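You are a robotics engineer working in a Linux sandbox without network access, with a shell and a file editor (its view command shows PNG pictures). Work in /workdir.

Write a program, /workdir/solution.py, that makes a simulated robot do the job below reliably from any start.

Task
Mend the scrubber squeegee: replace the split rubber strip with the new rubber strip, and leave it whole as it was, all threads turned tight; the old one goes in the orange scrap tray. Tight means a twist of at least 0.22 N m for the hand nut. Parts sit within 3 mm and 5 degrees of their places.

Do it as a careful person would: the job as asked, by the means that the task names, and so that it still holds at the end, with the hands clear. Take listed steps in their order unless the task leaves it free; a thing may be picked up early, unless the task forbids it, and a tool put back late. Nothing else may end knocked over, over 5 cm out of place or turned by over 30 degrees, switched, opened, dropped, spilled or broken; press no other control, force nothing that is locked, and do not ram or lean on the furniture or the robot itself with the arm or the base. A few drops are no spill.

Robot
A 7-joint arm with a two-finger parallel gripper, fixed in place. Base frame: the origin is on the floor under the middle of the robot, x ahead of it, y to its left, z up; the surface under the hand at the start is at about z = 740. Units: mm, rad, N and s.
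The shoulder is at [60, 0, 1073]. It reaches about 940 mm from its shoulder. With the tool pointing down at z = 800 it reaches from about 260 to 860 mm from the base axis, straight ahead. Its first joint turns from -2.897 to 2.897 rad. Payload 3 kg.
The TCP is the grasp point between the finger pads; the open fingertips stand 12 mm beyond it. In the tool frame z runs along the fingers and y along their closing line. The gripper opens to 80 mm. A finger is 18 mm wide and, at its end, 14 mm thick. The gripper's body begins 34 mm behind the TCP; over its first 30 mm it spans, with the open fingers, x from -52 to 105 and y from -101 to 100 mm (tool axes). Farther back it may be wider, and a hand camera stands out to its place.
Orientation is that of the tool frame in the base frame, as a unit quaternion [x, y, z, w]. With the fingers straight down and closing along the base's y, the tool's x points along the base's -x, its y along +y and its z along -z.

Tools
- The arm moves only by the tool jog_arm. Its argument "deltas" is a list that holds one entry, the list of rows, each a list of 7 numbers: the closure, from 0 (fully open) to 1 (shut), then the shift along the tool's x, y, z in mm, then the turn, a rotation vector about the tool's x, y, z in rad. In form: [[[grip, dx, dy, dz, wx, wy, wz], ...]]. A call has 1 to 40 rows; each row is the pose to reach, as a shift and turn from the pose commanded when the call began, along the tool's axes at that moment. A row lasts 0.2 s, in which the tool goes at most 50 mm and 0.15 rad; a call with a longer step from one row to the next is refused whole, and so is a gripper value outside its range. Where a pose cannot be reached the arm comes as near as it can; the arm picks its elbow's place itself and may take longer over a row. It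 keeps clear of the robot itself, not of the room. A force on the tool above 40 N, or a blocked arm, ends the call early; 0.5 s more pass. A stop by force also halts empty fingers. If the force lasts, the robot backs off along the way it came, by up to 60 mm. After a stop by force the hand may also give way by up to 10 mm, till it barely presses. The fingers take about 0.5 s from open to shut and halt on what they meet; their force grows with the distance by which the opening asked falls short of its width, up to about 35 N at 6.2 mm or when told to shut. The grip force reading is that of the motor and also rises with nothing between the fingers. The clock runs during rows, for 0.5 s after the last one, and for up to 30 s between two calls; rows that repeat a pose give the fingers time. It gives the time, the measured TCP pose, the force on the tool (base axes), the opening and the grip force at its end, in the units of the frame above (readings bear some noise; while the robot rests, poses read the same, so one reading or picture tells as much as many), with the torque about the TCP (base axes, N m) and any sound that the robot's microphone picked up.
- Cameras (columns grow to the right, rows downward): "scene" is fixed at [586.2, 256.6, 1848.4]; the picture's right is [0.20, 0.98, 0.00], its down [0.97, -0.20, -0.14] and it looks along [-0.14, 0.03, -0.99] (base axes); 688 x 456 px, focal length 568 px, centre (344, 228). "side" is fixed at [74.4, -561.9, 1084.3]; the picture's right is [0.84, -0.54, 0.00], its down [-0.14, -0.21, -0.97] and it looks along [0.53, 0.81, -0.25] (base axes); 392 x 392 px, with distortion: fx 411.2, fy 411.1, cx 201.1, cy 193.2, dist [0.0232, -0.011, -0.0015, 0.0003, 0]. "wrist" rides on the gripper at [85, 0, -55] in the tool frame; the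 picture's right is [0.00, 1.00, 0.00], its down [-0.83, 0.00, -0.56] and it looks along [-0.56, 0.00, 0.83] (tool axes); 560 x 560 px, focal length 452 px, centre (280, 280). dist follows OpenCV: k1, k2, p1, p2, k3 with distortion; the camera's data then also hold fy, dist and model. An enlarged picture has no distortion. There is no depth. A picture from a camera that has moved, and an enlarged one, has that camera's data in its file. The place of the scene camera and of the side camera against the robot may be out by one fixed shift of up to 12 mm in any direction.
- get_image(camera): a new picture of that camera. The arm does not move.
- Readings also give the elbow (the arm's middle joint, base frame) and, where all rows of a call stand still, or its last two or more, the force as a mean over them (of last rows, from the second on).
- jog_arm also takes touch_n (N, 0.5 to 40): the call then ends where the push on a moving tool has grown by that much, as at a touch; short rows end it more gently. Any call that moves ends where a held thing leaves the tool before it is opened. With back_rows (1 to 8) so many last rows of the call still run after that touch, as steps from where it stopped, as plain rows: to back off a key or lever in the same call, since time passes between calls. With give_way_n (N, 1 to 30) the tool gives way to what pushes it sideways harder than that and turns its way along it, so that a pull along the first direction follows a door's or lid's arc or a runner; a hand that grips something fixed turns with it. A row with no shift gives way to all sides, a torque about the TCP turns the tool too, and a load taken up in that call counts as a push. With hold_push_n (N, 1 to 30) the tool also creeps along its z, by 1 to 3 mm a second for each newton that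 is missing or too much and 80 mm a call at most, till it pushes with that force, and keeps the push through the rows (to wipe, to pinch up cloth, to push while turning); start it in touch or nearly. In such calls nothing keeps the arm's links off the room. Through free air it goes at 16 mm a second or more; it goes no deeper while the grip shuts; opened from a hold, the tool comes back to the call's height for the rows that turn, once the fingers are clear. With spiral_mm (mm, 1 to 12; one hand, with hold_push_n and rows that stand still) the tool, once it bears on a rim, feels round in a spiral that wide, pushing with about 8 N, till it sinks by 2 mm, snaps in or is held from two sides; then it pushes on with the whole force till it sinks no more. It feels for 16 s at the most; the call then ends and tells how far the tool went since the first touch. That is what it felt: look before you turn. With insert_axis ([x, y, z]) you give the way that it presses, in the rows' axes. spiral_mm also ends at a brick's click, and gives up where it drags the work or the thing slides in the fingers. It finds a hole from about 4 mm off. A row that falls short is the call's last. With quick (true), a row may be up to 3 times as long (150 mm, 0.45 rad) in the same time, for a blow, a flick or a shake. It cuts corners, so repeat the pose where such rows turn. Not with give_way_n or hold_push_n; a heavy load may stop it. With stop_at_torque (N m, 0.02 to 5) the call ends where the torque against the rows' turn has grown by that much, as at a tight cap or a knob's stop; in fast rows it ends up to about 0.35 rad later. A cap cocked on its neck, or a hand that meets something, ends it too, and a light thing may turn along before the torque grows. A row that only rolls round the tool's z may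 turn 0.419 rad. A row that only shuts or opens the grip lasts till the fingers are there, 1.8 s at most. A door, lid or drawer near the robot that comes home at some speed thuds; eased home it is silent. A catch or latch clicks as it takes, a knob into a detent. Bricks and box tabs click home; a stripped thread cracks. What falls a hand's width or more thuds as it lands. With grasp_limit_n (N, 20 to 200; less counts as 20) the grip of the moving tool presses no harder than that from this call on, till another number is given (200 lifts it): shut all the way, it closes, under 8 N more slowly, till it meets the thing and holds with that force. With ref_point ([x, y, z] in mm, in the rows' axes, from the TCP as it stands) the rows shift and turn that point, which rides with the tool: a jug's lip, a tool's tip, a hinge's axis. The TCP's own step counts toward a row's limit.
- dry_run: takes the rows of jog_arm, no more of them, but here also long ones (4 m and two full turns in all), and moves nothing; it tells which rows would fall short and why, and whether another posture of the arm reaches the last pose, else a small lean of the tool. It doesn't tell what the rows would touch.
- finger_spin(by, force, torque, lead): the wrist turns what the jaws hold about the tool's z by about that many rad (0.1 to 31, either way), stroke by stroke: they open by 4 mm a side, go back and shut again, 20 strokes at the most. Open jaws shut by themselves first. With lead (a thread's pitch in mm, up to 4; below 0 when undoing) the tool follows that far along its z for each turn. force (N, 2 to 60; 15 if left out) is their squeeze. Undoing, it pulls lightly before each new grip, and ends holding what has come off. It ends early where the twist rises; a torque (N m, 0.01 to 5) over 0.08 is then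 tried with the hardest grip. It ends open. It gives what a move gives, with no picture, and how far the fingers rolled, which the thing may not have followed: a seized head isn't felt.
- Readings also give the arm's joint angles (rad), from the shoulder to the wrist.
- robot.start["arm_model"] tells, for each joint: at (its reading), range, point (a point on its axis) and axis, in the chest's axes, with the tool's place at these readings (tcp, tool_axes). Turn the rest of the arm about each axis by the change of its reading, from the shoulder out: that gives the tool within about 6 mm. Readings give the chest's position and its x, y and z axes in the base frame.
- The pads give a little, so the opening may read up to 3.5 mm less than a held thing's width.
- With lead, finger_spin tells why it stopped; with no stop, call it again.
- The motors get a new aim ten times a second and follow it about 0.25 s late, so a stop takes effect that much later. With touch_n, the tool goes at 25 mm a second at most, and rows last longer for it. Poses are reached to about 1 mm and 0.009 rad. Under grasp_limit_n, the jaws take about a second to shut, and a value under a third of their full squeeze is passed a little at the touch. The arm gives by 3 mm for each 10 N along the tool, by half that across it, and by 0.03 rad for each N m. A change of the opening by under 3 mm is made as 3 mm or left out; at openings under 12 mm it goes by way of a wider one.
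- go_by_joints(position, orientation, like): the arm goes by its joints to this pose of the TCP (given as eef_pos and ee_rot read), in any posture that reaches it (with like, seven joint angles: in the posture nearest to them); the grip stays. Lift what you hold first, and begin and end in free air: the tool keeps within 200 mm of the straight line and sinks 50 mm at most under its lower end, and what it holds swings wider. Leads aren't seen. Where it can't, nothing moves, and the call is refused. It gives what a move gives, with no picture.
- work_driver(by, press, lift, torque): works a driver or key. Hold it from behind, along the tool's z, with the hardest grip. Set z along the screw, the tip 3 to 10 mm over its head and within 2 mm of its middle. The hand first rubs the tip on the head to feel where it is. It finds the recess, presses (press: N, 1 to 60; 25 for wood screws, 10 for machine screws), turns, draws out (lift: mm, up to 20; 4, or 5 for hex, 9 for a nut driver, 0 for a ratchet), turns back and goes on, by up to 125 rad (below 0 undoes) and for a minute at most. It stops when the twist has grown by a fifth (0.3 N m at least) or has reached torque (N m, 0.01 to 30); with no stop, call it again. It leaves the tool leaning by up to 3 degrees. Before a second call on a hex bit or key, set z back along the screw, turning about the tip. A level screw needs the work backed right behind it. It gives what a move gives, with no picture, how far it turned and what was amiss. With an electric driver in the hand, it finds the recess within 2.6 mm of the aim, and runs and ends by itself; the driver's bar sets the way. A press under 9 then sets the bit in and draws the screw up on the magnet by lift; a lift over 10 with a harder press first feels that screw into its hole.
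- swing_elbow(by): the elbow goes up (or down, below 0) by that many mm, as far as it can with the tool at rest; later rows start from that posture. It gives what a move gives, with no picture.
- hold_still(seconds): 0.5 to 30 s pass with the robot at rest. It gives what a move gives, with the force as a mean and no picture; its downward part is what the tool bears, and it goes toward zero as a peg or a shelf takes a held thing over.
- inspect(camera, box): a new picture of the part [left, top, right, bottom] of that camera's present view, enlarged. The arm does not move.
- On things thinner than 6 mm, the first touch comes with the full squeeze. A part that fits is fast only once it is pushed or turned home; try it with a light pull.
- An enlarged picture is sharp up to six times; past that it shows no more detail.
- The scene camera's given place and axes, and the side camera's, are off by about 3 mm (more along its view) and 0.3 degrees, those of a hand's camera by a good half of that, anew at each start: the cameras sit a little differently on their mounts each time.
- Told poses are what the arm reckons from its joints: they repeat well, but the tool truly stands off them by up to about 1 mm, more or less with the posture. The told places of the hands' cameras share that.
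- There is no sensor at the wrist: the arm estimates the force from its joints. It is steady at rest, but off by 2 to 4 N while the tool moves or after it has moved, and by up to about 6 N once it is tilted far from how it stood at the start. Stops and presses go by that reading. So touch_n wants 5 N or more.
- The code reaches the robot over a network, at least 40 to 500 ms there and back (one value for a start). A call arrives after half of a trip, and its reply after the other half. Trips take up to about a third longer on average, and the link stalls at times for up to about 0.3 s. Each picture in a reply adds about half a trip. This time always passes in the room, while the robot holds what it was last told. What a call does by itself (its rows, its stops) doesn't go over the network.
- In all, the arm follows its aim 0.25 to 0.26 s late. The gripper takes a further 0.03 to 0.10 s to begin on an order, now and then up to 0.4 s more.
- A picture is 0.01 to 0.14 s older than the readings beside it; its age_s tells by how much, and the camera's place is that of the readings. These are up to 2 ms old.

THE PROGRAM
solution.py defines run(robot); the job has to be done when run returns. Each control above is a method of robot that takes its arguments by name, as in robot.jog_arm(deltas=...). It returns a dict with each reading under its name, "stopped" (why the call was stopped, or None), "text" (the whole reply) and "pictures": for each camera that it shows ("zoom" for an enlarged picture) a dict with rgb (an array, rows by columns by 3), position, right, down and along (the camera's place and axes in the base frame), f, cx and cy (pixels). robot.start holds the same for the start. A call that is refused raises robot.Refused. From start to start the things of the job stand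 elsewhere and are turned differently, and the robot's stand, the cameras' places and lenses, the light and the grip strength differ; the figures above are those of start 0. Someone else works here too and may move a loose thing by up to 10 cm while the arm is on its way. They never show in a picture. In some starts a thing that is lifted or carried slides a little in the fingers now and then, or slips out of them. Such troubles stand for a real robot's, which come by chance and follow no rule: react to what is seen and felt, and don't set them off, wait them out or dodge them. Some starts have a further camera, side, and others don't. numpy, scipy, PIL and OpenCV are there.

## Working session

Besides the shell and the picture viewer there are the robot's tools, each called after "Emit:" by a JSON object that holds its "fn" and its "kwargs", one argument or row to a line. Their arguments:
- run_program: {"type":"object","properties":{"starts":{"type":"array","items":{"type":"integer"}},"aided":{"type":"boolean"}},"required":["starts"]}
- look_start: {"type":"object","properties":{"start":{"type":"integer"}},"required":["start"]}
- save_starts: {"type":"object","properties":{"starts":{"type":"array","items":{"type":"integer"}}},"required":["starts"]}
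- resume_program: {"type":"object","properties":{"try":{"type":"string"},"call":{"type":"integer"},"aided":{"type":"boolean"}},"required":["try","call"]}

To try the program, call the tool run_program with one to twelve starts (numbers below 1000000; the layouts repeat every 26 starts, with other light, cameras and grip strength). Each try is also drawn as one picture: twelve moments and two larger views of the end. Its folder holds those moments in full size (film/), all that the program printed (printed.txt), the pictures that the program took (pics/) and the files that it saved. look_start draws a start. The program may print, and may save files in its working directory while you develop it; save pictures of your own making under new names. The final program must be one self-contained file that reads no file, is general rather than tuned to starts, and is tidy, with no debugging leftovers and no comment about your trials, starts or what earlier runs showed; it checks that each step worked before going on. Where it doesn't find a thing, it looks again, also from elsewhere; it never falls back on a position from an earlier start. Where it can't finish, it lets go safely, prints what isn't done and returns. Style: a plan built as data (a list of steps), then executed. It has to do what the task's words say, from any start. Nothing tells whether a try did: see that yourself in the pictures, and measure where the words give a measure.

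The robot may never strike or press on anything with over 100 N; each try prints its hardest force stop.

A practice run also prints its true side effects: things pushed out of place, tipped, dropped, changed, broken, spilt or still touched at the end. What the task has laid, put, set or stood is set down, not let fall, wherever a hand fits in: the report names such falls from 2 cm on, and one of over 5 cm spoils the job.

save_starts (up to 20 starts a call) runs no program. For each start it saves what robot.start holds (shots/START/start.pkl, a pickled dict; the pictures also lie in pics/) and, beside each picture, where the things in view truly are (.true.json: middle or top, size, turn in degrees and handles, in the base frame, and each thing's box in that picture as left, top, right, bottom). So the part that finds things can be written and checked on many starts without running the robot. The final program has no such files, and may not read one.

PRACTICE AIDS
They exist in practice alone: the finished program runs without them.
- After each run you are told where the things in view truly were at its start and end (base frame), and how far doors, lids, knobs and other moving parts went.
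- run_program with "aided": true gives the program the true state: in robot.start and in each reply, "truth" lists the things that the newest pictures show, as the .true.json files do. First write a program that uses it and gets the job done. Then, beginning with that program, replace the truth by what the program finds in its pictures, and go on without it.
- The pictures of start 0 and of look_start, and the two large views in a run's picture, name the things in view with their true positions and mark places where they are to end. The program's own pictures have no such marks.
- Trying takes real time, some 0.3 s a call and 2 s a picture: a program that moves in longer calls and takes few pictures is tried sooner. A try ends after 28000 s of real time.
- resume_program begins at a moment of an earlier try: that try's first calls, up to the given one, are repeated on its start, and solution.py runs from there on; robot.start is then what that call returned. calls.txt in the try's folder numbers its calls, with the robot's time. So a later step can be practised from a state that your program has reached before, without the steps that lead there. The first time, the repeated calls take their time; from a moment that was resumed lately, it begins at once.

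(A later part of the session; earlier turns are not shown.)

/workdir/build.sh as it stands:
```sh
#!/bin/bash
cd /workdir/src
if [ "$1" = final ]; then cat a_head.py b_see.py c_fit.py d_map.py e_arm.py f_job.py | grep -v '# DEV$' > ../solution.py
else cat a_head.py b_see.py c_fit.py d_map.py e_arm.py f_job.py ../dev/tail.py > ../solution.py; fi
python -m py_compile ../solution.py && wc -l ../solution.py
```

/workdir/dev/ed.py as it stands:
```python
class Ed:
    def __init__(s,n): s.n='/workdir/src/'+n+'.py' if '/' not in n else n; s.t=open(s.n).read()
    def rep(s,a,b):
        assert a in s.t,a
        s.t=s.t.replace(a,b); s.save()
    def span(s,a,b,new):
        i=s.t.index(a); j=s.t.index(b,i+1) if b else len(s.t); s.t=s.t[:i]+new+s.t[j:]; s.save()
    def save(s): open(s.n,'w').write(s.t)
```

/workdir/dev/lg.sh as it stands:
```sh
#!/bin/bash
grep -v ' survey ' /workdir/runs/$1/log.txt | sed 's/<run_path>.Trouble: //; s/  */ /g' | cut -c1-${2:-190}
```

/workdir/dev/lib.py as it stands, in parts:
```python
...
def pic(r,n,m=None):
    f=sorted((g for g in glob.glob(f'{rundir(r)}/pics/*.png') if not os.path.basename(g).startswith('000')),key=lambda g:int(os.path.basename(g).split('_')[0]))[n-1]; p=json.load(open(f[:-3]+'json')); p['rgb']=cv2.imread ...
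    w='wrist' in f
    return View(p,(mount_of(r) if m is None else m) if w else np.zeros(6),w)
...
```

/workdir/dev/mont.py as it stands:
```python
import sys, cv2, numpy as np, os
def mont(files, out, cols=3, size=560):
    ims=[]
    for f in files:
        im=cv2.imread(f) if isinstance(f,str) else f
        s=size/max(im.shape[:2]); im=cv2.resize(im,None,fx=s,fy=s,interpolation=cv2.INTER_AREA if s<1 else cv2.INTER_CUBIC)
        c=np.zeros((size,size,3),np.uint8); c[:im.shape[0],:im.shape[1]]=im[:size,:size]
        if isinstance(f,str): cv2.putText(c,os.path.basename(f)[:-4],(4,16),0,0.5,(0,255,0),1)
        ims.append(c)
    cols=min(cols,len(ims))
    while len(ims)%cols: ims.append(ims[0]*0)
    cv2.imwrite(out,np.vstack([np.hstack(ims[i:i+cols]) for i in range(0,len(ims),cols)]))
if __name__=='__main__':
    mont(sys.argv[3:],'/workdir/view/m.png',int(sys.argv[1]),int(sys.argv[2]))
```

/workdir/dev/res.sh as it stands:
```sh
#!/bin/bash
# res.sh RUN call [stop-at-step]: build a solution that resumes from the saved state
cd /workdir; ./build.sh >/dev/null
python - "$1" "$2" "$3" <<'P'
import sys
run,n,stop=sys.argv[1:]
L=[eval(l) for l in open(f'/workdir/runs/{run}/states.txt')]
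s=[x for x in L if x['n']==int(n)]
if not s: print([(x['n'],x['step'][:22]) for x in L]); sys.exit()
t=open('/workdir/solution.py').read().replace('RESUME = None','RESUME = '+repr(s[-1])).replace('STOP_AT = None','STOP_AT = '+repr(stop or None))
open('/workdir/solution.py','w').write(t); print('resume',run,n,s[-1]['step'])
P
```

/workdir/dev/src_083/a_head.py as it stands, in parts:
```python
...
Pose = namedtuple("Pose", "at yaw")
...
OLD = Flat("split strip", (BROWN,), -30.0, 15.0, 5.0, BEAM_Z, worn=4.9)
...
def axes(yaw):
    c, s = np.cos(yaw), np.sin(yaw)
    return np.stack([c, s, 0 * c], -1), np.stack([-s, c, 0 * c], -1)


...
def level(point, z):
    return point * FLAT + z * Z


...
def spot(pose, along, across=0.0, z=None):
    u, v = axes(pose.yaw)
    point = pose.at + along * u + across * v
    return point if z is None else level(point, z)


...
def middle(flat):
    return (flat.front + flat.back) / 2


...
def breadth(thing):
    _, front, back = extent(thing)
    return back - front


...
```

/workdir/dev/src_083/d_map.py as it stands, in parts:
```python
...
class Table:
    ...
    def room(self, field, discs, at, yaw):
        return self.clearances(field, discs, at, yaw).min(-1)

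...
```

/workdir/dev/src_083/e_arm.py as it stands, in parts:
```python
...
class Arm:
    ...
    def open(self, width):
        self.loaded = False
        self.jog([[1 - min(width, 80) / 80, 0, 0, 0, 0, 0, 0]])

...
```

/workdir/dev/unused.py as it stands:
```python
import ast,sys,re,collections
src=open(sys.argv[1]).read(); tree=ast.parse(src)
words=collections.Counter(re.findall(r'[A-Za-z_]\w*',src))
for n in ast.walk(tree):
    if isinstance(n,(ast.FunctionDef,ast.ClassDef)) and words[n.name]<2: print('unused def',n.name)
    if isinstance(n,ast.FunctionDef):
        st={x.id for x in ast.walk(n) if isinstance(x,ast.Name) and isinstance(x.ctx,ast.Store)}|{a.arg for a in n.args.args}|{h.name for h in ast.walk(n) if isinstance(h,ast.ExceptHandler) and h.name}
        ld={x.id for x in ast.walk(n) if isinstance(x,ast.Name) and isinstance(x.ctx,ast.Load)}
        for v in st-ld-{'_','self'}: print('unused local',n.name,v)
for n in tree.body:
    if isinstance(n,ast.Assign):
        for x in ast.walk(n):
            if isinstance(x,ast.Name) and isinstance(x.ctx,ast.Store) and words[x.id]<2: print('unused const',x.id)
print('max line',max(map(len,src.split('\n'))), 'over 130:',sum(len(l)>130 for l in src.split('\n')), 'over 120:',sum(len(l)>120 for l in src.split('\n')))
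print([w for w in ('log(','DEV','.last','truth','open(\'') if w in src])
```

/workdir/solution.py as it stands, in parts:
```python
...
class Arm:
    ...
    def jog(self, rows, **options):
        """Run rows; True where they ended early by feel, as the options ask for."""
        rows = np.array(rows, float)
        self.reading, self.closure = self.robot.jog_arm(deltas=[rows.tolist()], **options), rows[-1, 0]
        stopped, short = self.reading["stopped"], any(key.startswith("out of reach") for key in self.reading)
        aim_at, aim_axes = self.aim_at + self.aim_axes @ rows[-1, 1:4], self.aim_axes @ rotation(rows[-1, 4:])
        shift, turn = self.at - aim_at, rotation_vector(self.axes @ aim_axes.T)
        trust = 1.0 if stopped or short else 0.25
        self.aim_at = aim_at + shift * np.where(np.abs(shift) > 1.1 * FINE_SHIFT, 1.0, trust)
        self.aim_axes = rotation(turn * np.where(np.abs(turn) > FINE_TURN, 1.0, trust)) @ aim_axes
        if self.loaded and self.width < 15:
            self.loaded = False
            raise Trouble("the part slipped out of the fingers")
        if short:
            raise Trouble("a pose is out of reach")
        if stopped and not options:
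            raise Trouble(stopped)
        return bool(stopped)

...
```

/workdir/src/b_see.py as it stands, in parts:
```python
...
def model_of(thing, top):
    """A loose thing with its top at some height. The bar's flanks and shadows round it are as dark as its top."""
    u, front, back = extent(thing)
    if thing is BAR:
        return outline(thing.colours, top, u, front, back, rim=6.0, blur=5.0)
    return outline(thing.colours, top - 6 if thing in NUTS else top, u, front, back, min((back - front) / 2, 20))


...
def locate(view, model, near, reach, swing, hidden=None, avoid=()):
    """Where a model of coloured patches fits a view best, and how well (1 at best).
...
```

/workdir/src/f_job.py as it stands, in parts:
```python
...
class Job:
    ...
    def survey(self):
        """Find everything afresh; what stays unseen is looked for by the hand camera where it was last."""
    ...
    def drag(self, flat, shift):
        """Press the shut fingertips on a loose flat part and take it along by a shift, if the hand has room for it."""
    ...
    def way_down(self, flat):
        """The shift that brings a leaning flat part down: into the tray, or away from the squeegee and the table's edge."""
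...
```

```bash
cd /workdir; dev/lg.sh 099_start2120 | grep -v unseen | tail -n +6
```

```text
[199 p0] mount [-0.33 -0.49 -2.2 0.92 -1.84 1.46]
[207 p2] hand squeegee [392.08 571.89 740. ] -28.54 0.40 [41. 49. 0.]
[209 p3] hand squeegee [299.65 544.72 740. ] -39.77 0.35 [-27.21 -19.03 0. ]
[211 p4] near split strip [320.72 525.75 745. ] -21.16 0.48
[211 p4] near split strip [320.89 525.68 745. ] -21.28 0.48
[211 p4] rough [320.89 525.68 745. ] [-21.28 -0. ] [ 54 111 11 14]
[213 p5] flat [322.04 528.58 668.8 ] [-24.39 4.97] [ 89 119 29 94]
[213 p5] awry the look at the split strip makes no sense
[215 p6] near split strip [325.87 531.94 745. ] -33.31 0.45
[215 p6] near split strip [329.15 536.6 745. ] -35.37 0.45
[215 p6] rough [329.15 536.6 745. ] [-35.37 -0. ] [ 53 109 47 113]
[217 p7] flat [322.85 541.18 690.51] [-31.56 -3.16] [24 94 21 89]
[217 p7] awry the look at the split strip makes no sense
[217 p7] press [ -0. -45. 0.] 0 -8 0 1143.88
[221 p7] touched 779.40 0.64 -33.18
[232 p9] hand squeegee [389.85 571.97 740. ] -28.54 0.39 [39. 48. 0.]
[234 p10] hand squeegee [302.51 543.62 740. ] -39.77 0.35 [-24.18 -18.63 0. ]
[236 p11] near split strip [323.03 526.91 745. ] -22.65 0.49
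[236 p11] near split strip [325.18 530.4 745. ] -32.28 0.49
[236 p11] rough [325.18 530.4 745. ] [-32.28 -0. ] [ 75 109 15 15]
[238 p12] flat [326.52 532.51 701.59] [-32.59 8.56] [ 31 116 114 119]
[238 p12] awry the look at the split strip makes no sense
[240 p13] near split strip [321.04 521.15 745. ] -28.73 0.48
[240 p13] awry the split strip is out of sight
[240 p13] press [ 0. -45. 0.] 0 -8 0 89.31
[244 p13] touched 755.00 2.78 -45.01
[255 p15] hand squeegee [392.08 571.89 740. ] -28.54 0.42 [41. 49. 0.]
[257 p16] hand squeegee [302.94 542.52 740. ] -39.77 0.35 [-23.27 -19.39 0. ]
[259 p17] near split strip [321.66 526.07 745. ] -22.08 0.49
[259 p17] near split strip [326.27 533.46 745. ] -25.06 0.49
[259 p17] rough [326.27 533.46 745. ] [-25.06 -0. ] [ 45 108 11 14]
[261 p18] awry the split strip is out of sight
[263 p19] near split strip [328.96 536.82 745. ] -35.26 0.47
[263 p19] TROUBLE <run_path>.Unseen: the split strip is out of sight < carry_out scrap_old_strip pick_flat find_free find_flat see_edges long_edges profiles match [0.37 3.92]
[271 p21] hand squeegee [391.2 572.37 740. ] -28.54 0.41 [40. 49. 0.]
[273 p22] hand squeegee [304.05 542.34 740. ] -39.77 0.35 [-22.21 -19.02 0. ]
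[275 p23] near split strip [324.61 531.22 745. ] -24.26 0.49
[275 p23] near split strip [325.42 531.9 745. ] -24.37 0.49
[275 p23] rough [325.42 531.9 745. ] [-24.37 -0. ] [ 71 100 10 13]
[277 p24] awry the edges of the split strip are not where they should be
[279 p25] near split strip [320.41 520.98 745. ] -28.50 0.48
[279 p25] awry the edges of the split strip are not where they should be
[279 p25] press [ -0. -45. 0.] 0 -8 0 80.44
[283 p25] touched 753.60 2.37 -45.47
[294 p27] hand squeegee [392.07 571.88 740. ] -28.20 0.40 [40.99 48.98 0. ]
[296 p28] hand squeegee [304.69 541.55 740. ] -39.77 0.35 [-21.27 -19.4 0. ]
[298 p29] near split strip [322.19 526.06 745. ] -21.85 0.49
[298 p29] near split strip [329.56 537.69 745. ] -35.72 0.49
[298 p29] rough [329.56 537.69 745. ] [-35.72 -0. ] [ 85 112 14 16]
[300 p30] flat [329.37 537.52 695.23] [-30.31 -17.44] [ 94 114 15 94]
[300 p30] awry the look at the split strip makes no sense
[302 p31] near split strip [320.74 521.16 745. ] -28.61 0.47
[302 p31] awry the split strip is out of sight
[302 p31] press [ -0. -45. 0.] -10 -8 0 82.00
[306 p31] touched 754.40 -7.45 -45.14
[317 p33] hand squeegee [392.08 571.89 740. ] -28.54 0.41 [41. 49. 0.]
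[319 p34] hand squeegee [303.28 542.98 740. ] -39.77 0.35 [-23.19 -18.83 0. ]
[321 p35] near split strip [325.81 530.99 745. ] -32.62 0.49
[321 p35] near split strip [323.17 527.51 745. ] -22.65 0.49
[321 p35] rough [323.17 527.51 745. ] [-22.65 -0. ] [ 55 107 35 120]
[323 p36] flat [324.14 529.8 679.32] [-24.72 15.27] [103 118 30 106]
[323 p36] awry the look at the split strip makes no sense
[325 p37] near split strip [325.41 530.07 745. ] -23.69 0.61
[325 p37] near split strip [325.32 529.72 745. ] -23.69 0.61
[325 p37] rough [325.32 529.72 745. ] [-23.69 -0. ] [103 133 39 133]
[327 p38] TROUBLE <run_path>.Unseen: the edges of the split strip are not where they should be < carry_out scrap_old_strip pick_flat find_free find_flat see_edges match [0.58 8.85]
[335 p40] hand squeegee [392.96 571.42 740. ] -28.54 0.41 [42. 49. 0.]
[337 p41] hand squeegee [304.05 542.34 740. ] -39.77 0.35 [-22.21 -19.02 0. ]
[339 p42] near split strip [328.74 536.32 745. ] -35.03 0.49
[339 p42] awry the split strip is out of sight
[341 p43] near split strip [325.02 530.31 745. ] -23.69 0.62
[341 p43] near split strip [324.85 529.88 745. ] -23.69 0.62
[341 p43] rough [324.85 529.88 745. ] [-23.69 -0. ] [ 46 129 70 130]
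[343 p44] awry the edges of the split strip are not where they should be
[343 p44] press [ 0. -45. 0.] -30 -8 0 582.00
[347 p44] touched 771.20 -26.63 -37.55
[358 p46] hand squeegee [392.96 571.42 740. ] -28.54 0.41 [42. 49. 0.]
[360 p47] hand squeegee [305.46 540.91 740. ] -39.77 0.35 [-20.29 -19.6 0. ]
[362 p48] near split strip [322.28 527.31 745. ] -22.42 0.50
[362 p48] near split strip [323.76 526.65 745. ] -30.90 0.49
[362 p48] rough [323.76 526.65 745. ] [-30.9 -0. ] [ 89 111 12 15]
[364 p49] flat [320.57 538.29 670.74] [-31.3 16.93] [ 28 103 118 119]
[364 p49] awry the look at the split strip makes no sense
[366 p50] near split strip [323.31 526.7 745. ] -30.90 0.48
[366 p50] near split strip [322.97 524.81 745. ] -30.45 0.48
[366 p50] rough [322.97 524.81 745. ] [-30.45 -0. ] [ 63 120 83 133]
[368 p51] awry the edges of the split strip are not where they should be
[368 p51] press [ 0. -45. 0.] -10 -8 0 562.00
[372 p51] touched 767.80 -8.45 -38.63
[383 p53] hand squeegee [392.96 571.42 740. ] -28.54 0.41 [42. 49. 0.]
[385 p54] hand squeegee [303.92 542.19 740. ] -39.77 0.35 [-22.26 -19.21 0. ]
[387 p55] near split strip [321.9 526. 745. ] -22.08 0.50
[387 p55] near split strip [323. 526.71 745. ] -30.79 0.49
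[387 p55] rough [323. 526.71 745. ] [-30.79 -0. ] [70 97 11 12]
[389 p56] flat [325.39 530.82 700.93] [-29.75 7.57] [ 29 110 114 117]
[389 p56] awry the look at the split strip makes no sense
[391 p57] near split strip [320.44 521.1 745. ] -28.50 0.48
[391 p57] TROUBLE <run_path>.Unseen: the edges of the split strip are not where they should be < carry_out scrap_old_strip pick_flat find_free find_flat see_edges match [0.41 4.31]
[399 p59] hand squeegee [392.07 571.88 740. ] -28.20 0.40 [40.99 48.98 0. ]
[401 p60] hand squeegee [302.64 543.76 740. ] -39.77 0.35 [-24.13 -18.45 0. ]
[403 p61] near split strip [328.72 536.07 745. ] -34.92 0.49
[403 p61] awry the split strip is out of sight
[405 p62] near split strip [325.73 529.74 745. ] -23.91 0.61
[405 p62] near split strip [329.97 538.65 745. ] -27.24 0.62
[405 p62] rough [329.97 538.65 745. ] [-27.24 -0. ] [107 133 67 133]
[407 p63] awry the edges of the split strip are not where they should be
[407 p63] press [ 0. -45. 0.] -30 -8 0 582.00
[411 p63] touched 770.50 -25.80 -37.60
[422 p65] hand squeegee [392.08 571.89 740. ] -28.54 0.41 [41. 49. 0.]
[424 p66] hand squeegee [304.69 541.55 740. ] -39.77 0.35 [-21.27 -19.4 0. ]
[426 p67] near split strip [321.47 526.59 745. ] -21.85 0.49
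[426 p67] awry the edges of the split strip are not where they should be
[428 p68] near split strip [329. 535.96 745. ] -35.37 0.47
[428 p68] awry the split strip is out of sight
[428 p68] press [ -0. -45. 0.] -20 -8 0 1628.00
[432 p68] touched 782.70 -18.95 -25.72
[442 p70] near split strip [308.91 499. 745. ] -28.61 0.98
[442 p70] near split strip [313.46 498.98 767.04] -28.27 0.91
[442 p70] rough [311.55 495.47 767.03] [-28.51 -0.07] [76 76 76 76]
[444 p71] flat [309.35 499.21 744.46] [-28.52 -0.05] [77 77 77 77]
[444 p71] drag costs [ 360. 2088. 610. 246. 3956. 22023. 57415. 330. 558. 378. 637.]
[444 p71] press [ 0. -20. 0.] 0 0 0 0.00
[448 p71] touched 745.40 2.75 -59.84
[458 p73] near split strip [302.65 488.65 745. ] -27.83 0.99
[458 p73] near split strip [305.82 486.06 766.4 ] -27.49 0.91
[458 p73] rough [305.37 485.18 766.4 ] [-27.67 0.08] [76 76 76 76]
[460 p74] flat [302.69 488.1 744.34] [-27.68 -0.02] [76 76 76 76]
[460 p74] grip cost 334.00
[466 p75] held split strip [-29.41 -7.26 8.86] [ 0.1 -0.04 -0.34]
[471 p76] tray [-0.38 -3.59 0. ] -1.03 0.94
[475 p77] held split strip [-29.19 -7.33 8.62] [ 0.46 0.03 -0.27]
[477 p77] set down short -0.29
[482 p78] near split strip [582.11 339.74 749. ] -129.42 0.98
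[482 p78] near scrap tray [576.46 343.14 770. ] -129.08 0.97
[482 p78] STEP lay the new strip on the studs
[484 p78] END
```

```bash
cd /workdir/src; cat > /tmp/e.py <<'E'
from ed import Ed
f=Ed('f_job')
f.rep('''    def drag(self, flat, shift):
        """Press the shut fingertips on a loose flat part and take it along by a shift, if the hand has room for it."""
        arm, pose = self.arm, self.loose[flat]
        along, across, turns = np.mgrid[-130:131:10, -8:9:8, 0:4].reshape(3, -1)
''','''    def drag(self, flat, shift, by_edge=False):
        """Press the shut fingertips on a flat part, or on its hind edge, and take it along by a shift, if the hand has room."""
        arm, pose = self.arm, self.loose[flat]
        along, across, turns = np.mgrid[-130:131:10, -8:9:8, 0:4].reshape(3, -1)
        if by_edge:
            across = np.full(len(along), np.copysign(0.3 * breadth(flat), -shift @ axes(pose.yaw)[1]))
''')
f.rep('''                if count % 2:
                    self.drag(flat, self.way_down(flat))
''','''                if count % 2:
                    self.drag(flat, self.way_down(flat), by_edge=count > 1)
''')
E
PYTHONPATH=../dev python /tmp/e.py; cd ..; dev/res.sh 096_start2120 198 "lay the new"
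```

```text
resume 096_start2120 198 put the split strip in the scrap tray
```

Emit:
{"fn": "resume_program", "kwargs": {
  "try": "096_start2120",
  "call": 198
}}

```text
start 2120: the program ran to its end; ended at 710 s after 153 calls; force stops 1, the hardest at 40 N; side effects: none; picture: runs/100_start2120/film.png
truly, at the start (base frame, mm): scrubber squeegee middle [343.0, 558.0, 771.0], turned -29.0 degrees; new rubber strip middle [64.0, 694.0, 756.0], turned -119.0 degrees; clamp bar middle [336.0, 546.0, 786.0], turned -29.0 degrees; hand nut middle [248.0, 593.0, 799.0], turned -29.0 degrees; hand nut middle [424.0, 498.0, 799.0], turned -29.0 degrees; split rubber strip middle [332.0, 539.0, 778.0], turned -29.0 degrees; orange scrap tray top [577.0, 341.0, 744.0], turned -39.0 degrees; scrap tray middle [577.0, 341.0, 755.0], turned -39.0 degrees
truly, at the end (base frame, mm): scrubber squeegee middle [340.0, 560.0, 771.0], turned -28.0 degrees; new rubber strip middle [64.0, 694.0, 756.0], turned -119.0 degrees; clamp bar middle [214.0, 464.0, 745.0], turned -29.0 degrees; hand nut middle [198.0, 728.0, 748.0], turned 40.0 degrees; hand nut middle [341.0, 326.0, 748.0], turned -140.0 degrees; split rubber strip middle [576.0, 343.0, 746.0], turned -130.0 degrees; orange scrap tray top [577.0, 341.0, 744.0], turned -39.0 degrees; scrap tray middle [577.0, 341.0, 755.0], turned -39.0 degrees
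put the split strip in the scrap tray: the split strip is out of sight
Not done: lay the new strip on the studs; lay the clamp bar on the studs; screw the first hand nut on tight; screw the second hand nut on tight; stand clear
```

```bash
cd /workdir; dev/lg.sh 100_start2120 | grep "press\|touched\|flat\|TROUBLE\|held\|STEP lay"
```

```text
[213 p5] flat [327.56 534.99 689.92] [-32.18 3.33] [ 34 112 16 102]
[215 p6] press [ 0. -45. 0.] 0 -8 0 76.37
[219 p6] touched 752.00 2.34 -46.00
[238 p12] press [ -0. -45. 0.] 30 13.50 2 5206.07
[242 p14] flat [336.7 559.4 919.44] [-46.61 -52.76] [49 56 56 56]
[244 p15] TROUBLE <run_path>.Unseen: the split strip is out of sight < carry_out scrap_old_strip pick_flat find_free find_flat see_edges long_edges profiles match [0.32 4.09]
[258 p20] flat [329.23 537.66 693.2 ] [-30.06 -21.78] [ 92 114 15 93]
[260 p21] press [ -0. -45. 0.] -10 -8 0 1631.98
[264 p21] touched 782.80 -9.36 -26.17
[276 p24] flat [310.27 498.55 744.48] [-28.53 -0.06] [76 76 76 76]
[276 p24] press [ 0. -20. 0.] 0 0 0 0.00
[280 p24] touched 745.30 3.87 -59.96
[292 p27] flat [306.57 492.24 744.27] [-28.52 -0.11] [75 75 75 75]
[292 p27] press [-100. -0. 0.] 0 0 3 0.00
[296 p27] touched 745.10 2.92 -69.31
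[308 p30] flat [265.85 521.03 744.27] [-28.77 -0.1 ] [76 76 76 76]
[308 p30] press [-60. -0. 0.] 0 0 3 9.22
[312 p30] touched 745.10 -46.65 -63.48
[324 p33] flat [258.66 526.04 744.36] [-28.84 -0.09] [76 76 76 76]
[349 p37] STEP lay the new strip on the studs
```

```bash
cd /workdir/src; cat > /tmp/e.py <<'E'
from ed import Ed
f=Ed('f_job')
f.rep('''    def drag(self, flat, shift, by_edge=False):
        """Press the shut fingertips on a flat part, or on its hind edge, and take it along by a shift, if the hand has room."""
''','''    def drag(self, flat, shift):
        """Press the shut fingertips on a loose flat part and take it along by a shift, if the hand has room; then survey."""
''')
f.rep('''        if by_edge:
            across = np.full(len(along), np.copysign(0.3 * breadth(flat), -shift @ axes(pose.yaw)[1]))
''','')
f.rep(', by_edge=count > 1)',')')
f.rep('ATTEMPTS = 10','ATTEMPTS = 15')
E
PYTHONPATH=../dev python /tmp/e.py; cd ..; ./build.sh; cat > /tmp/t6.py <<'E'
exec(open('/workdir/dev/lib.py').read())
r=(100,2120); np.set_printoptions(precision=1,suppress=True)
sq=Pose(np.array([332.6,548.4,740.]),np.radians(-28.54))
for n in (4,6,10,12,13,15,19,21):
    V=pic(r,n)
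    if not V.on_hand: continue
    out=[]
    for w,z in ((45,745),(22,765),(8,785)):
        sh=OLD._replace(front=middle(OLD)-w/2,back=middle(OLD)+w/2)
        p,s=locate(V,model_of(sh,z),Pose(level(spot(sq,0,-20),z),sq.yaw),60,0.3)
        out.append('%.2f v=%.0f yaw=%.0f'%(s,(spot(p,0,middle(OLD))-sq.at)@axes(sq.yaw)[1],np.degrees(p.yaw)))
    print(n,out)
E
python /tmp/t6.py
```

```text
1883 ../solution.py
4 ['0.25 v=-35 yaw=-20', '0.48 v=-21 yaw=-27', '0.64 v=-15 yaw=-28']
6 ['0.61 v=-26 yaw=-26', '0.87 v=-23 yaw=-29', '0.21 v=-31 yaw=-28']
10 ['0.25 v=-34 yaw=-20', '0.49 v=-21 yaw=-27', '0.63 v=-16 yaw=-29']
12 ['0.63 v=-24 yaw=-25', '0.86 v=-23 yaw=-28', '0.21 v=-31 yaw=-28']
13 ['0.46 v=-26 yaw=-33', '0.84 v=-24 yaw=-29', '0.29 v=-25 yaw=-29']
15 ['0.48 v=-19 yaw=-31', '0.92 v=-22 yaw=-29', '0.21 v=-18 yaw=-28']
19 ['0.25 v=-26 yaw=-37', '0.49 v=-27 yaw=-28', '0.62 v=-17 yaw=-29']
21 ['0.61 v=-25 yaw=-28', '0.89 v=-21 yaw=-29', '0.21 v=-31 yaw=-29']
```

```bash
cd /workdir; ./build.sh; sed -i 's/self.robot.jog_arm(deltas=\[rows.tolist()\], \*\*options)/self.robot.jog_arm(deltas=[rows.tolist()], grasp_limit_n=150, **options)/' solution.py; grep -c grasp_limit_n solution.py; python -c "print([n for n in range(2000,2400) if n%26==8])"
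```

```text
1883 ../solution.py
1
[2010, 2036, 2062, 2088, 2114, 2140, 2166, 2192, 2218, 2244, 2270, 2296, 2322, 2348, 2374]
```

Emit:
{"fn": "run_program", "kwargs": {
  "starts": [2010,2036,2088,2114]
}}

```text
start 2010: the program ran to its end; ended at 966 s after 555 calls; force stops 3, the hardest at 40 N; side effects: none; picture: runs/101_start2010/film.png
truly, at the start (base frame, mm): scrubber squeegee middle [366.0, -167.0, 771.0], turned -138.0 degrees; new rubber strip middle [685.0, 70.0, 756.0], turned 136.0 degrees; clamp bar middle [356.0, -157.0, 786.0], turned -138.0 degrees; hand nut middle [430.0, -90.0, 799.0], turned -138.0 degrees; hand nut middle [282.0, -224.0, 799.0], turned -138.0 degrees; split rubber strip middle [351.0, -152.0, 778.0], turned -138.0 degrees; orange scrap tray top [234.0, -413.0, 744.0], turned -128.0 degrees; squeegee leaflet middle [672.0, -350.0, 873.0], turned -154.0 degrees; scrap tray middle [234.0, -413.0, 755.0], turned -128.0 degrees
truly, at the end (base frame, mm): scrubber squeegee middle [371.0, -170.0, 771.0], turned -140.0 degrees; new rubber strip middle [357.0, -154.0, 778.0], turned -140.0 degrees; clamp bar middle [362.0, -160.0, 786.0], turned -140.0 degrees; hand nut middle [438.0, -95.0, 799.0], turned -146.0 degrees; hand nut middle [285.0, -224.0, 799.0], turned -152.0 degrees; split rubber strip middle [235.0, -414.0, 746.0], turned 142.0 degrees; orange scrap tray top [234.0, -414.0, 744.0], turned -127.0 degrees; scrap tray middle [234.0, -414.0, 755.0], turned -127.0 degrees
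take off the first hand nut: stopped in row 1: the force on the tool passed its limit at 40 N (the readings are from after the stop); the commanded pose is now the measured one
screw the first hand nut on tight: stopped in row 7: the force on the tool passed its limit at 40 N (the readings are from after the stop); the commanded pose is now the measured one
The squeegee is mended.

start 2036: the program ran to its end; ended at 927 s after 574 calls; force stops 0; side effects: none; picture: runs/101_start2036/film.png
truly, at the start (base frame, mm): scrubber squeegee middle [366.0, -167.0, 771.0], turned -138.0 degrees; new rubber strip middle [685.0, 70.0, 756.0], turned 136.0 degrees; clamp bar middle [356.0, -157.0, 786.0], turned -138.0 degrees; hand nut middle [430.0, -90.0, 799.0], turned -138.0 degrees; hand nut middle [282.0, -224.0, 799.0], turned -138.0 degrees; split rubber strip middle [351.0, -152.0, 778.0], turned -138.0 degrees; orange scrap tray top [234.0, -413.0, 744.0], turned -128.0 degrees; scrap tray middle [234.0, -413.0, 755.0], turned -128.0 degrees
truly, at the end (base frame, mm): scrubber squeegee middle [360.0, -169.0, 771.0], turned -138.0 degrees; new rubber strip middle [346.0, -152.0, 778.0], turned -137.0 degrees; clamp bar middle [351.0, -157.0, 786.0], turned -138.0 degrees; hand nut middle [425.0, -91.0, 799.0], turned -154.0 degrees; hand nut middle [277.0, -225.0, 799.0], turned -141.0 degrees; split rubber strip middle [235.0, -412.0, 746.0], turned 143.0 degrees; orange scrap tray top [234.0, -413.0, 744.0], turned -128.0 degrees
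The squeegee is mended.

start 2088: the program ran to its end; ended at 1055 s after 663 calls; force stops 1, the hardest at 40 N; side effects: none; picture: runs/101_start2088/film.png
truly, at the start (base frame, mm): scrubber squeegee middle [366.0, -167.0, 771.0], turned -138.0 degrees; new rubber strip middle [685.0, 70.0, 756.0], turned 136.0 degrees; clamp bar middle [356.0, -157.0, 786.0], turned -138.0 degrees; hand nut middle [430.0, -90.0, 799.0], turned -138.0 degrees; hand nut middle [282.0, -224.0, 799.0], turned -138.0 degrees; split rubber strip middle [351.0, -152.0, 778.0], turned -138.0 degrees; orange scrap tray top [234.0, -413.0, 744.0], turned -128.0 degrees; scrap tray middle [234.0, -413.0, 755.0], turned -128.0 degrees; squeegee leaflet middle [672.0, -350.0, 873.0], turned -154.0 degrees
truly, at the end (base frame, mm): scrubber squeegee middle [369.0, -168.0, 771.0], turned -138.0 degrees; new rubber strip middle [355.0, -153.0, 778.0], turned -138.0 degrees; clamp bar middle [360.0, -158.0, 786.0], turned -138.0 degrees; hand nut middle [434.0, -91.0, 799.0], turned -154.0 degrees; hand nut middle [285.0, -224.0, 799.0], turned 28.0 degrees; split rubber strip middle [236.0, -414.0, 746.0], turned 142.0 degrees; orange scrap tray top [234.0, -413.0, 744.0], turned -128.0 degrees; scrap tray middle [234.0, -413.0, 755.0], turned -128.0 degrees
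lay the clamp bar on the studs: the clamp bar does not go over the studs
screw the second hand nut on tight: stopped in row 1: the force on the tool passed its limit at 40 N (the readings are from after the stop); the commanded pose is now the measured one
The squeegee is mended.

start 2114: the program ran to its end; ended at 1093 s after 633 calls; force stops 0; side effects: none; picture: runs/101_start2114/film.png
truly, at the start (base frame, mm): scrubber squeegee middle [366.0, -167.0, 771.0], turned -138.0 degrees; new rubber strip middle [685.0, 70.0, 756.0], turned 136.0 degrees; clamp bar middle [356.0, -157.0, 786.0], turned -138.0 degrees; hand nut middle [430.0, -90.0, 799.0], turned -138.0 degrees; hand nut middle [282.0, -225.0, 799.0], turned -138.0 degrees; split rubber strip middle [351.0, -152.0, 778.0], turned -138.0 degrees; orange scrap tray top [234.0, -413.0, 744.0], turned -128.0 degrees; squeegee leaflet middle [672.0, -350.0, 873.0], turned -154.0 degrees; scrap tray middle [234.0, -413.0, 755.0], turned -128.0 degrees
truly, at the end (base frame, mm): scrubber squeegee middle [366.0, -163.0, 771.0], turned -138.0 degrees; new rubber strip middle [352.0, -147.0, 778.0], turned -138.0 degrees; clamp bar middle [356.0, -152.0, 786.0], turned -138.0 degrees; hand nut middle [431.0, -86.0, 799.0], turned 54.0 degrees; hand nut middle [282.0, -219.0, 799.0], turned -150.0 degrees; split rubber strip middle [234.0, -412.0, 746.0], turned 143.0 degrees; orange scrap tray top [234.0, -413.0, 744.0], turned -128.0 degrees; scrap tray middle [234.0, -413.0, 755.0], turned -128.0 degrees
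lay the clamp bar on the studs: the clamp bar is out of sight
lay the clamp bar on the studs: the clamp bar does not go over the studs
The squeegee is mended.
```

```bash
cd /workdir; ./build.sh; for s in 2088 2114; do dev/lg.sh 101_start$s 200 | sed -n '/STEP lay the clamp/,/STEP screw the first/p' | grep -v unseen; done; grep -c "does not go over" runs/0[789]*/log.txt | grep -v ":0"
```

```text
1883 ../solution.py
[247 p55] STEP lay the clamp bar on the studs
[248 p55] KEY out of reach, approached as far as the arm can row 1
[248 p55] elbow raised 98.17 [-1.66 -0.22 1.26 2.94 0.66 0.34 -1.79] [0.31 0.39 0.05] clock: 459.1 eef_pos: [325.6, -178.1, 840.0] ee_rot: [-0.363, 0.932, 0.0, -0.001] contact_force: [0.6, 0.9, -0.3] 
[256 p57] near clamp bar [626.17 -44.72 750. ] -58.13 1.00
[259 p58] flat [622.29 -42.04 749.91] [-57.58 0.44] [50 50 51 51]
[259 p58] drag costs [-250. 16. 10. 6. 6. 10. 16. 2239. 27. 158. 210.]
[259 p58] grip cost 0.00
[265 p59] held clamp bar [-40.3 -0.01 3. ] [0.08 0.18 0. ]
[270 p61] studs [[ 433.29 -89.95 802. ] [ 285.74 -226.32 802. ]] 200.92
[272 p62] held clamp bar [-40.3 -0.01 2.98] [0.01 0.18 0. ]
[272 p62] miss 1.03 [[ 0.3 -0.41 20.91] [ 0.66 -0.79 20.12]] 0.15
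[274 p63] held clamp bar [-40.34 -0.03 2.87] [0.05 0.12 0.02]
[274 p63] miss 0.88 [[ 0.42 -0.03 0.87] [ 0.78 -0.41 -0.27]] 0.15
[276 p64] held clamp bar [-40.34 -0.02 2.93] [0.05 0.14 0.01]
[276 p64] miss 0.88 [[ 0.4 0.01 0.89] [ 0.78 -0.4 -0.18]] 0.16
[278 p65] held clamp bar [-40.3 -0.03 2.87] [0.05 0.12 0.01]
[278 p65] miss 1.14 [[-0.67 0.92 0.76] [-0.34 0.56 -0.36]] 0.14
[280 p66] held clamp bar [-40.3 -0.05 2.79] [0.05 0.09 0.02]
[280 p66] miss 1.19 [[-0.66 1. 0.9 ] [-0.34 0.66 -0.34]] 0.13
[282 p67] held clamp bar [-40.3 -0.04 2.82] [0.06 0.11 0.02]
[282 p67] miss 0.66 [[ 0.24 0.02 1.59] [ 0.57 -0.33 0.37]] 0.14
[285 p68] threading 4.45 -0.19
[285 p68] TROUBLE the clamp bar does not go over the studs < carry_out lay_on match [ 0.81 14.5 ]
[290 p69] held clamp bar [-40.24 -0.1 2.87] [0.04 0.1 0.14]
[292 p69] set down short -0.15
[302 p71] near clamp bar [625.84 -46.11 750. ] -57.78 1.00
[305 p72] flat [621.9 -43.23 749.82] [-57.41 0.38] [51 51 51 51]
[305 p72] drag costs [-250. 16. 10. 6. 6. 10. 16. 2239. 57. 158. 210.]
[305 p72] grip cost 0.00
[311 p73] held clamp bar [-41.01 0.23 2.98] [-0.1 0.2 -0.3]
[316 p75] studs [[ 433.22 -89.88 802. ] [ 285.85 -226. 802. ]] 200.61
[318 p76] held clamp bar [-41.01 0.21 3.13] [-0.26 0.32 -0.29]
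[318 p76] miss 1.70 [[ 0.89 -1.34 20.28] [ 0.95 -1.41 20.63]] 0.03
[320 p77] held clamp bar [-41.05 0.12 2.71] [-0.23 0.07 -0.24]
[320 p77] miss 1.29 [[ 0.98 -0.83 1.37] [ 0.98 -0.83 0.74]] -0.00
[322 p78] held clamp bar [-41.05 0.12 2.7 ] [-0.23 0.08 -0.24]
[322 p78] miss 0.86 [[ 0.1 -0.86 1.14] [ 0.08 -0.83 0.55]] -0.01
[324 p79] held clamp bar [-41.05 0.13 2.84] [-0.26 0.15 -0.25]
[324 p79] miss 1.25 [[ 0.01 1.24 0.79] [-0. 1.25 0.45]] -0.00
[326 p80] held clamp bar [-41.05 0.15 2.91] [-0.25 0.18 -0.25]
[326 p80] miss 0.19 [[-0.13 -0.14 0.54] [-0.12 -0.15 0.31]] 0.00
[328 p81] threading 0.00 0.10
[330 p81] laid short 0.08
[334 p82] laid [-0.02 0.03 0.25] [-0.14 0.11]
[334 p82] STEP screw the first hand nut on tight
[235 p53] STEP lay the clamp bar on the studs
[242 p55] near clamp bar [616.89 -39.22 750. ] -225.54 0.99
[245 p56] awry the clamp bar is out of sight
[245 p56] TROUBLE <run_path>.Unseen: the clamp bar is out of sight < carry_out lay_on pick_handy pick_flat find_free find_flat see_edges long_edges profiles match [ 0.77 13.82]
[252 p58] near clamp bar [631.12 41.93 750. ] -225.88 0.99
[255 p59] flat [628.16 39.53 749.47] [133.49 0.34] [52 52 51 51]
[255 p59] drag costs [ -250. 1251. 810. 14. 6. 10. 21. 30. 18. 4001. 10639.]
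[255 p59] grip cost 0.00
[261 p60] held clamp bar [-41.71 -0.23 3.11] [0.16 0.17 0.36]
[266 p62] studs [[ 429.09 -83.78 802. ] [ 282.05 -219.41 802. ]] 200.04
[268 p63] held clamp bar [-41.75 -0.24 2.78] [0.2 0.01 0.31]
[268 p63] miss 1.32 [[-0.98 0.89 21.16] [-0.88 0.78 20.88]] 0.04
[270 p64] held clamp bar [-41.67 -0.33 2.42] [ 0.08 -0.19 0.36]
[270 p64] miss 1.08 [[-0.04 0.77 1.69] [-0.28 1.04 0.53]] -0.10
[272 p65] held clamp bar [-41.67 -0.33 2.4 ] [ 0.08 -0.2 0.36]
[272 p65] miss 1.39 [[-0.51 -1.29 1.74] [-0.79 -0.98 0.61]] -0.12
[274 p66] held clamp bar [-41.67 -0.3 2.54] [ 0.1 -0.12 0.34]
[274 p66] miss 0.95 [[ 0.38 -0.87 1.87] [ 0.1 -0.57 1.01]] -0.12
[276 p67] held clamp bar [-41.67 -0.3 2.53] [ 0.08 -0.12 0.34]
[276 p67] miss 0.66 [[-0.33 0.08 1.59] [-0.57 0.34 0.62]] -0.10
[278 p68] threading 0.00 0.87
[278 p68] TROUBLE the clamp bar does not go over the studs < carry_out lay_on match [ 0.79 12.29]
[282 p68] KEY out of reach, approached as far as the arm can row 1
[282 p68] elbow raised 171.65 [-2.63 -0.39 2.63 2.29 0.37 0.54 0.52] [-0.3 -0.27 -0.1 ] clock: 551.5 eef_pos: [588.5, -14.1, 839.8] ee_rot: [0.392, 0.92, 0.0, -0.001] contact_force: [-0.7, -1.5, -0.9]
[284 p69] held clamp bar [-41.64 -0.1 3.34] [-0.01 0.4 0.21]
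[286 p69] KEY out of reach, approached as far as the arm can row 1
[286 p69] elbow raised 93.65 [-2.71 -0.53 2.74 2.25 0.48 0.43 0.44] [ 0.45 -0.42 0.06] clock: 556.2 eef_pos: [589.3, -14.4, 783.1] ee_rot: [0.392, 0.92, -0.001, 0.003] contact_force: [0.8, 1.3, -2.0] 
[287 p69] set down short -0.04
[289 p69] KEY out of reach, approached as far as the arm can row 1
[289 p69] elbow raised 150.05 [-2.68 -0.63 2.72 2.21 0.63 0.41 0.34] [-0.38 -0.62 -0.52] clock: 563.0 eef_pos: [589.0, -14.6, 752.4] ee_rot: [0.392, 0.92, -0.001, 0.003] contact_force: [0.2, 0.7, 0.2]
[291 p69] KEY out of reach, approached as far as the arm can row 1
[291 p69] elbow raised 103.55 [-2.62 -0.56 2.65 2.24 0.59 0.46 0.37] [-0.46 -0.22 -0.24] clock: 566.2 eef_pos: [588.8, -14.1, 782.6] ee_rot: [0.392, 0.92, -0.001, 0.002] contact_force: [-0.4, 0.3, 0.1
[298 p71] near clamp bar [616.16 -39.89 750. ] -226.22 1.00
[301 p72] flat [617.95 -42.84 749.58] [133.65 0.34] [52 52 52 52]
[301 p72] drag costs [-250. 16. 10. 6. 6. 10. 16. 30. 18. 139. 2794.]
[301 p72] grip cost 0.00
[307 p73] held clamp bar [-41.36 -0.1 3.15] [ 0.11 -0.1 0.18]
[312 p75] studs [[ 428.84 -83.95 802. ] [ 281.95 -219.26 802. ]] 199.72
[314 p76] held clamp bar [-41.24 -0.17 6.57] [0.15 2.94 0.13]
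[314 p76] miss 1.45 [[-1.21 0.8 11.83] [-0.33 0.23 22.07]] 0.29
[316 p77] held clamp bar [-41.61 -0.12 6.76] [0.24 3.01 0.11]
[316 p77] miss 1.51 [[-0.1 1.51 0.03] [ 0.65 0.7 0.86]] 0.32
[318 p78] held clamp bar [-41.61 -0.14 6.68] [0.11 2.97 0.13]
[318 p78] miss 0.91 [[-0.24 0.07 0.99] [-0.7 0.58 0.26]] -0.20
[320 p79] held clamp bar [-41.61 -0.12 6.75] [0.11 3.02 0.11]
[320 p79] miss 1.13 [[ 0.83 -0.76 0.62] [ 0.42 -0.31 -0.01]] -0.18
[322 p80] held clamp bar [-41.61 -0.12 6.77] [0.14 3.03 0.11]
[322 p80] miss 0.65 [[ 0.15 0.21 0.4 ] [-0.22 0.61 -0.11]] -0.16
[324 p81] threading 0.00 -0.06
[326 p81] laid short 0.53
[330 p82] laid [-0.02 0.02 0.12] [-0.18 0.04]
[330 p82] STEP screw the first hand nut on tight
runs/082_start444/log.txt:1
```

```bash
cd /workdir && ls && cat build.sh && wc -l src/*.py && ./build.sh final && wc -l solution.py && python dev/unused.py solution.py; awk 'length>130' solution.py | wc -l
```

```text
__pycache__
build.sh
dev
pics
runs
shots
solution.py
src
start0
view
#!/bin/bash
cd /workdir/src
if [ "$1" = final ]; then cat a_head.py b_see.py c_fit.py d_map.py e_arm.py f_job.py | grep -v '# DEV$' > ../solution.py
else cat a_head.py b_see.py c_fit.py d_map.py e_arm.py f_job.py ../dev/tail.py > ../solution.py; fi
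python -m py_compile ../solution.py && wc -l ../solution.py
  119 src/a_head.py
  133 src/b_see.py
  186 src/c_fit.py
  207 src/d_map.py
  181 src/e_arm.py
  947 src/f_job.py
 1773 total
1735 ../solution.py
1735 solution.py
max line 130 over 130: 0 over 120: 45
['log(']
0
```

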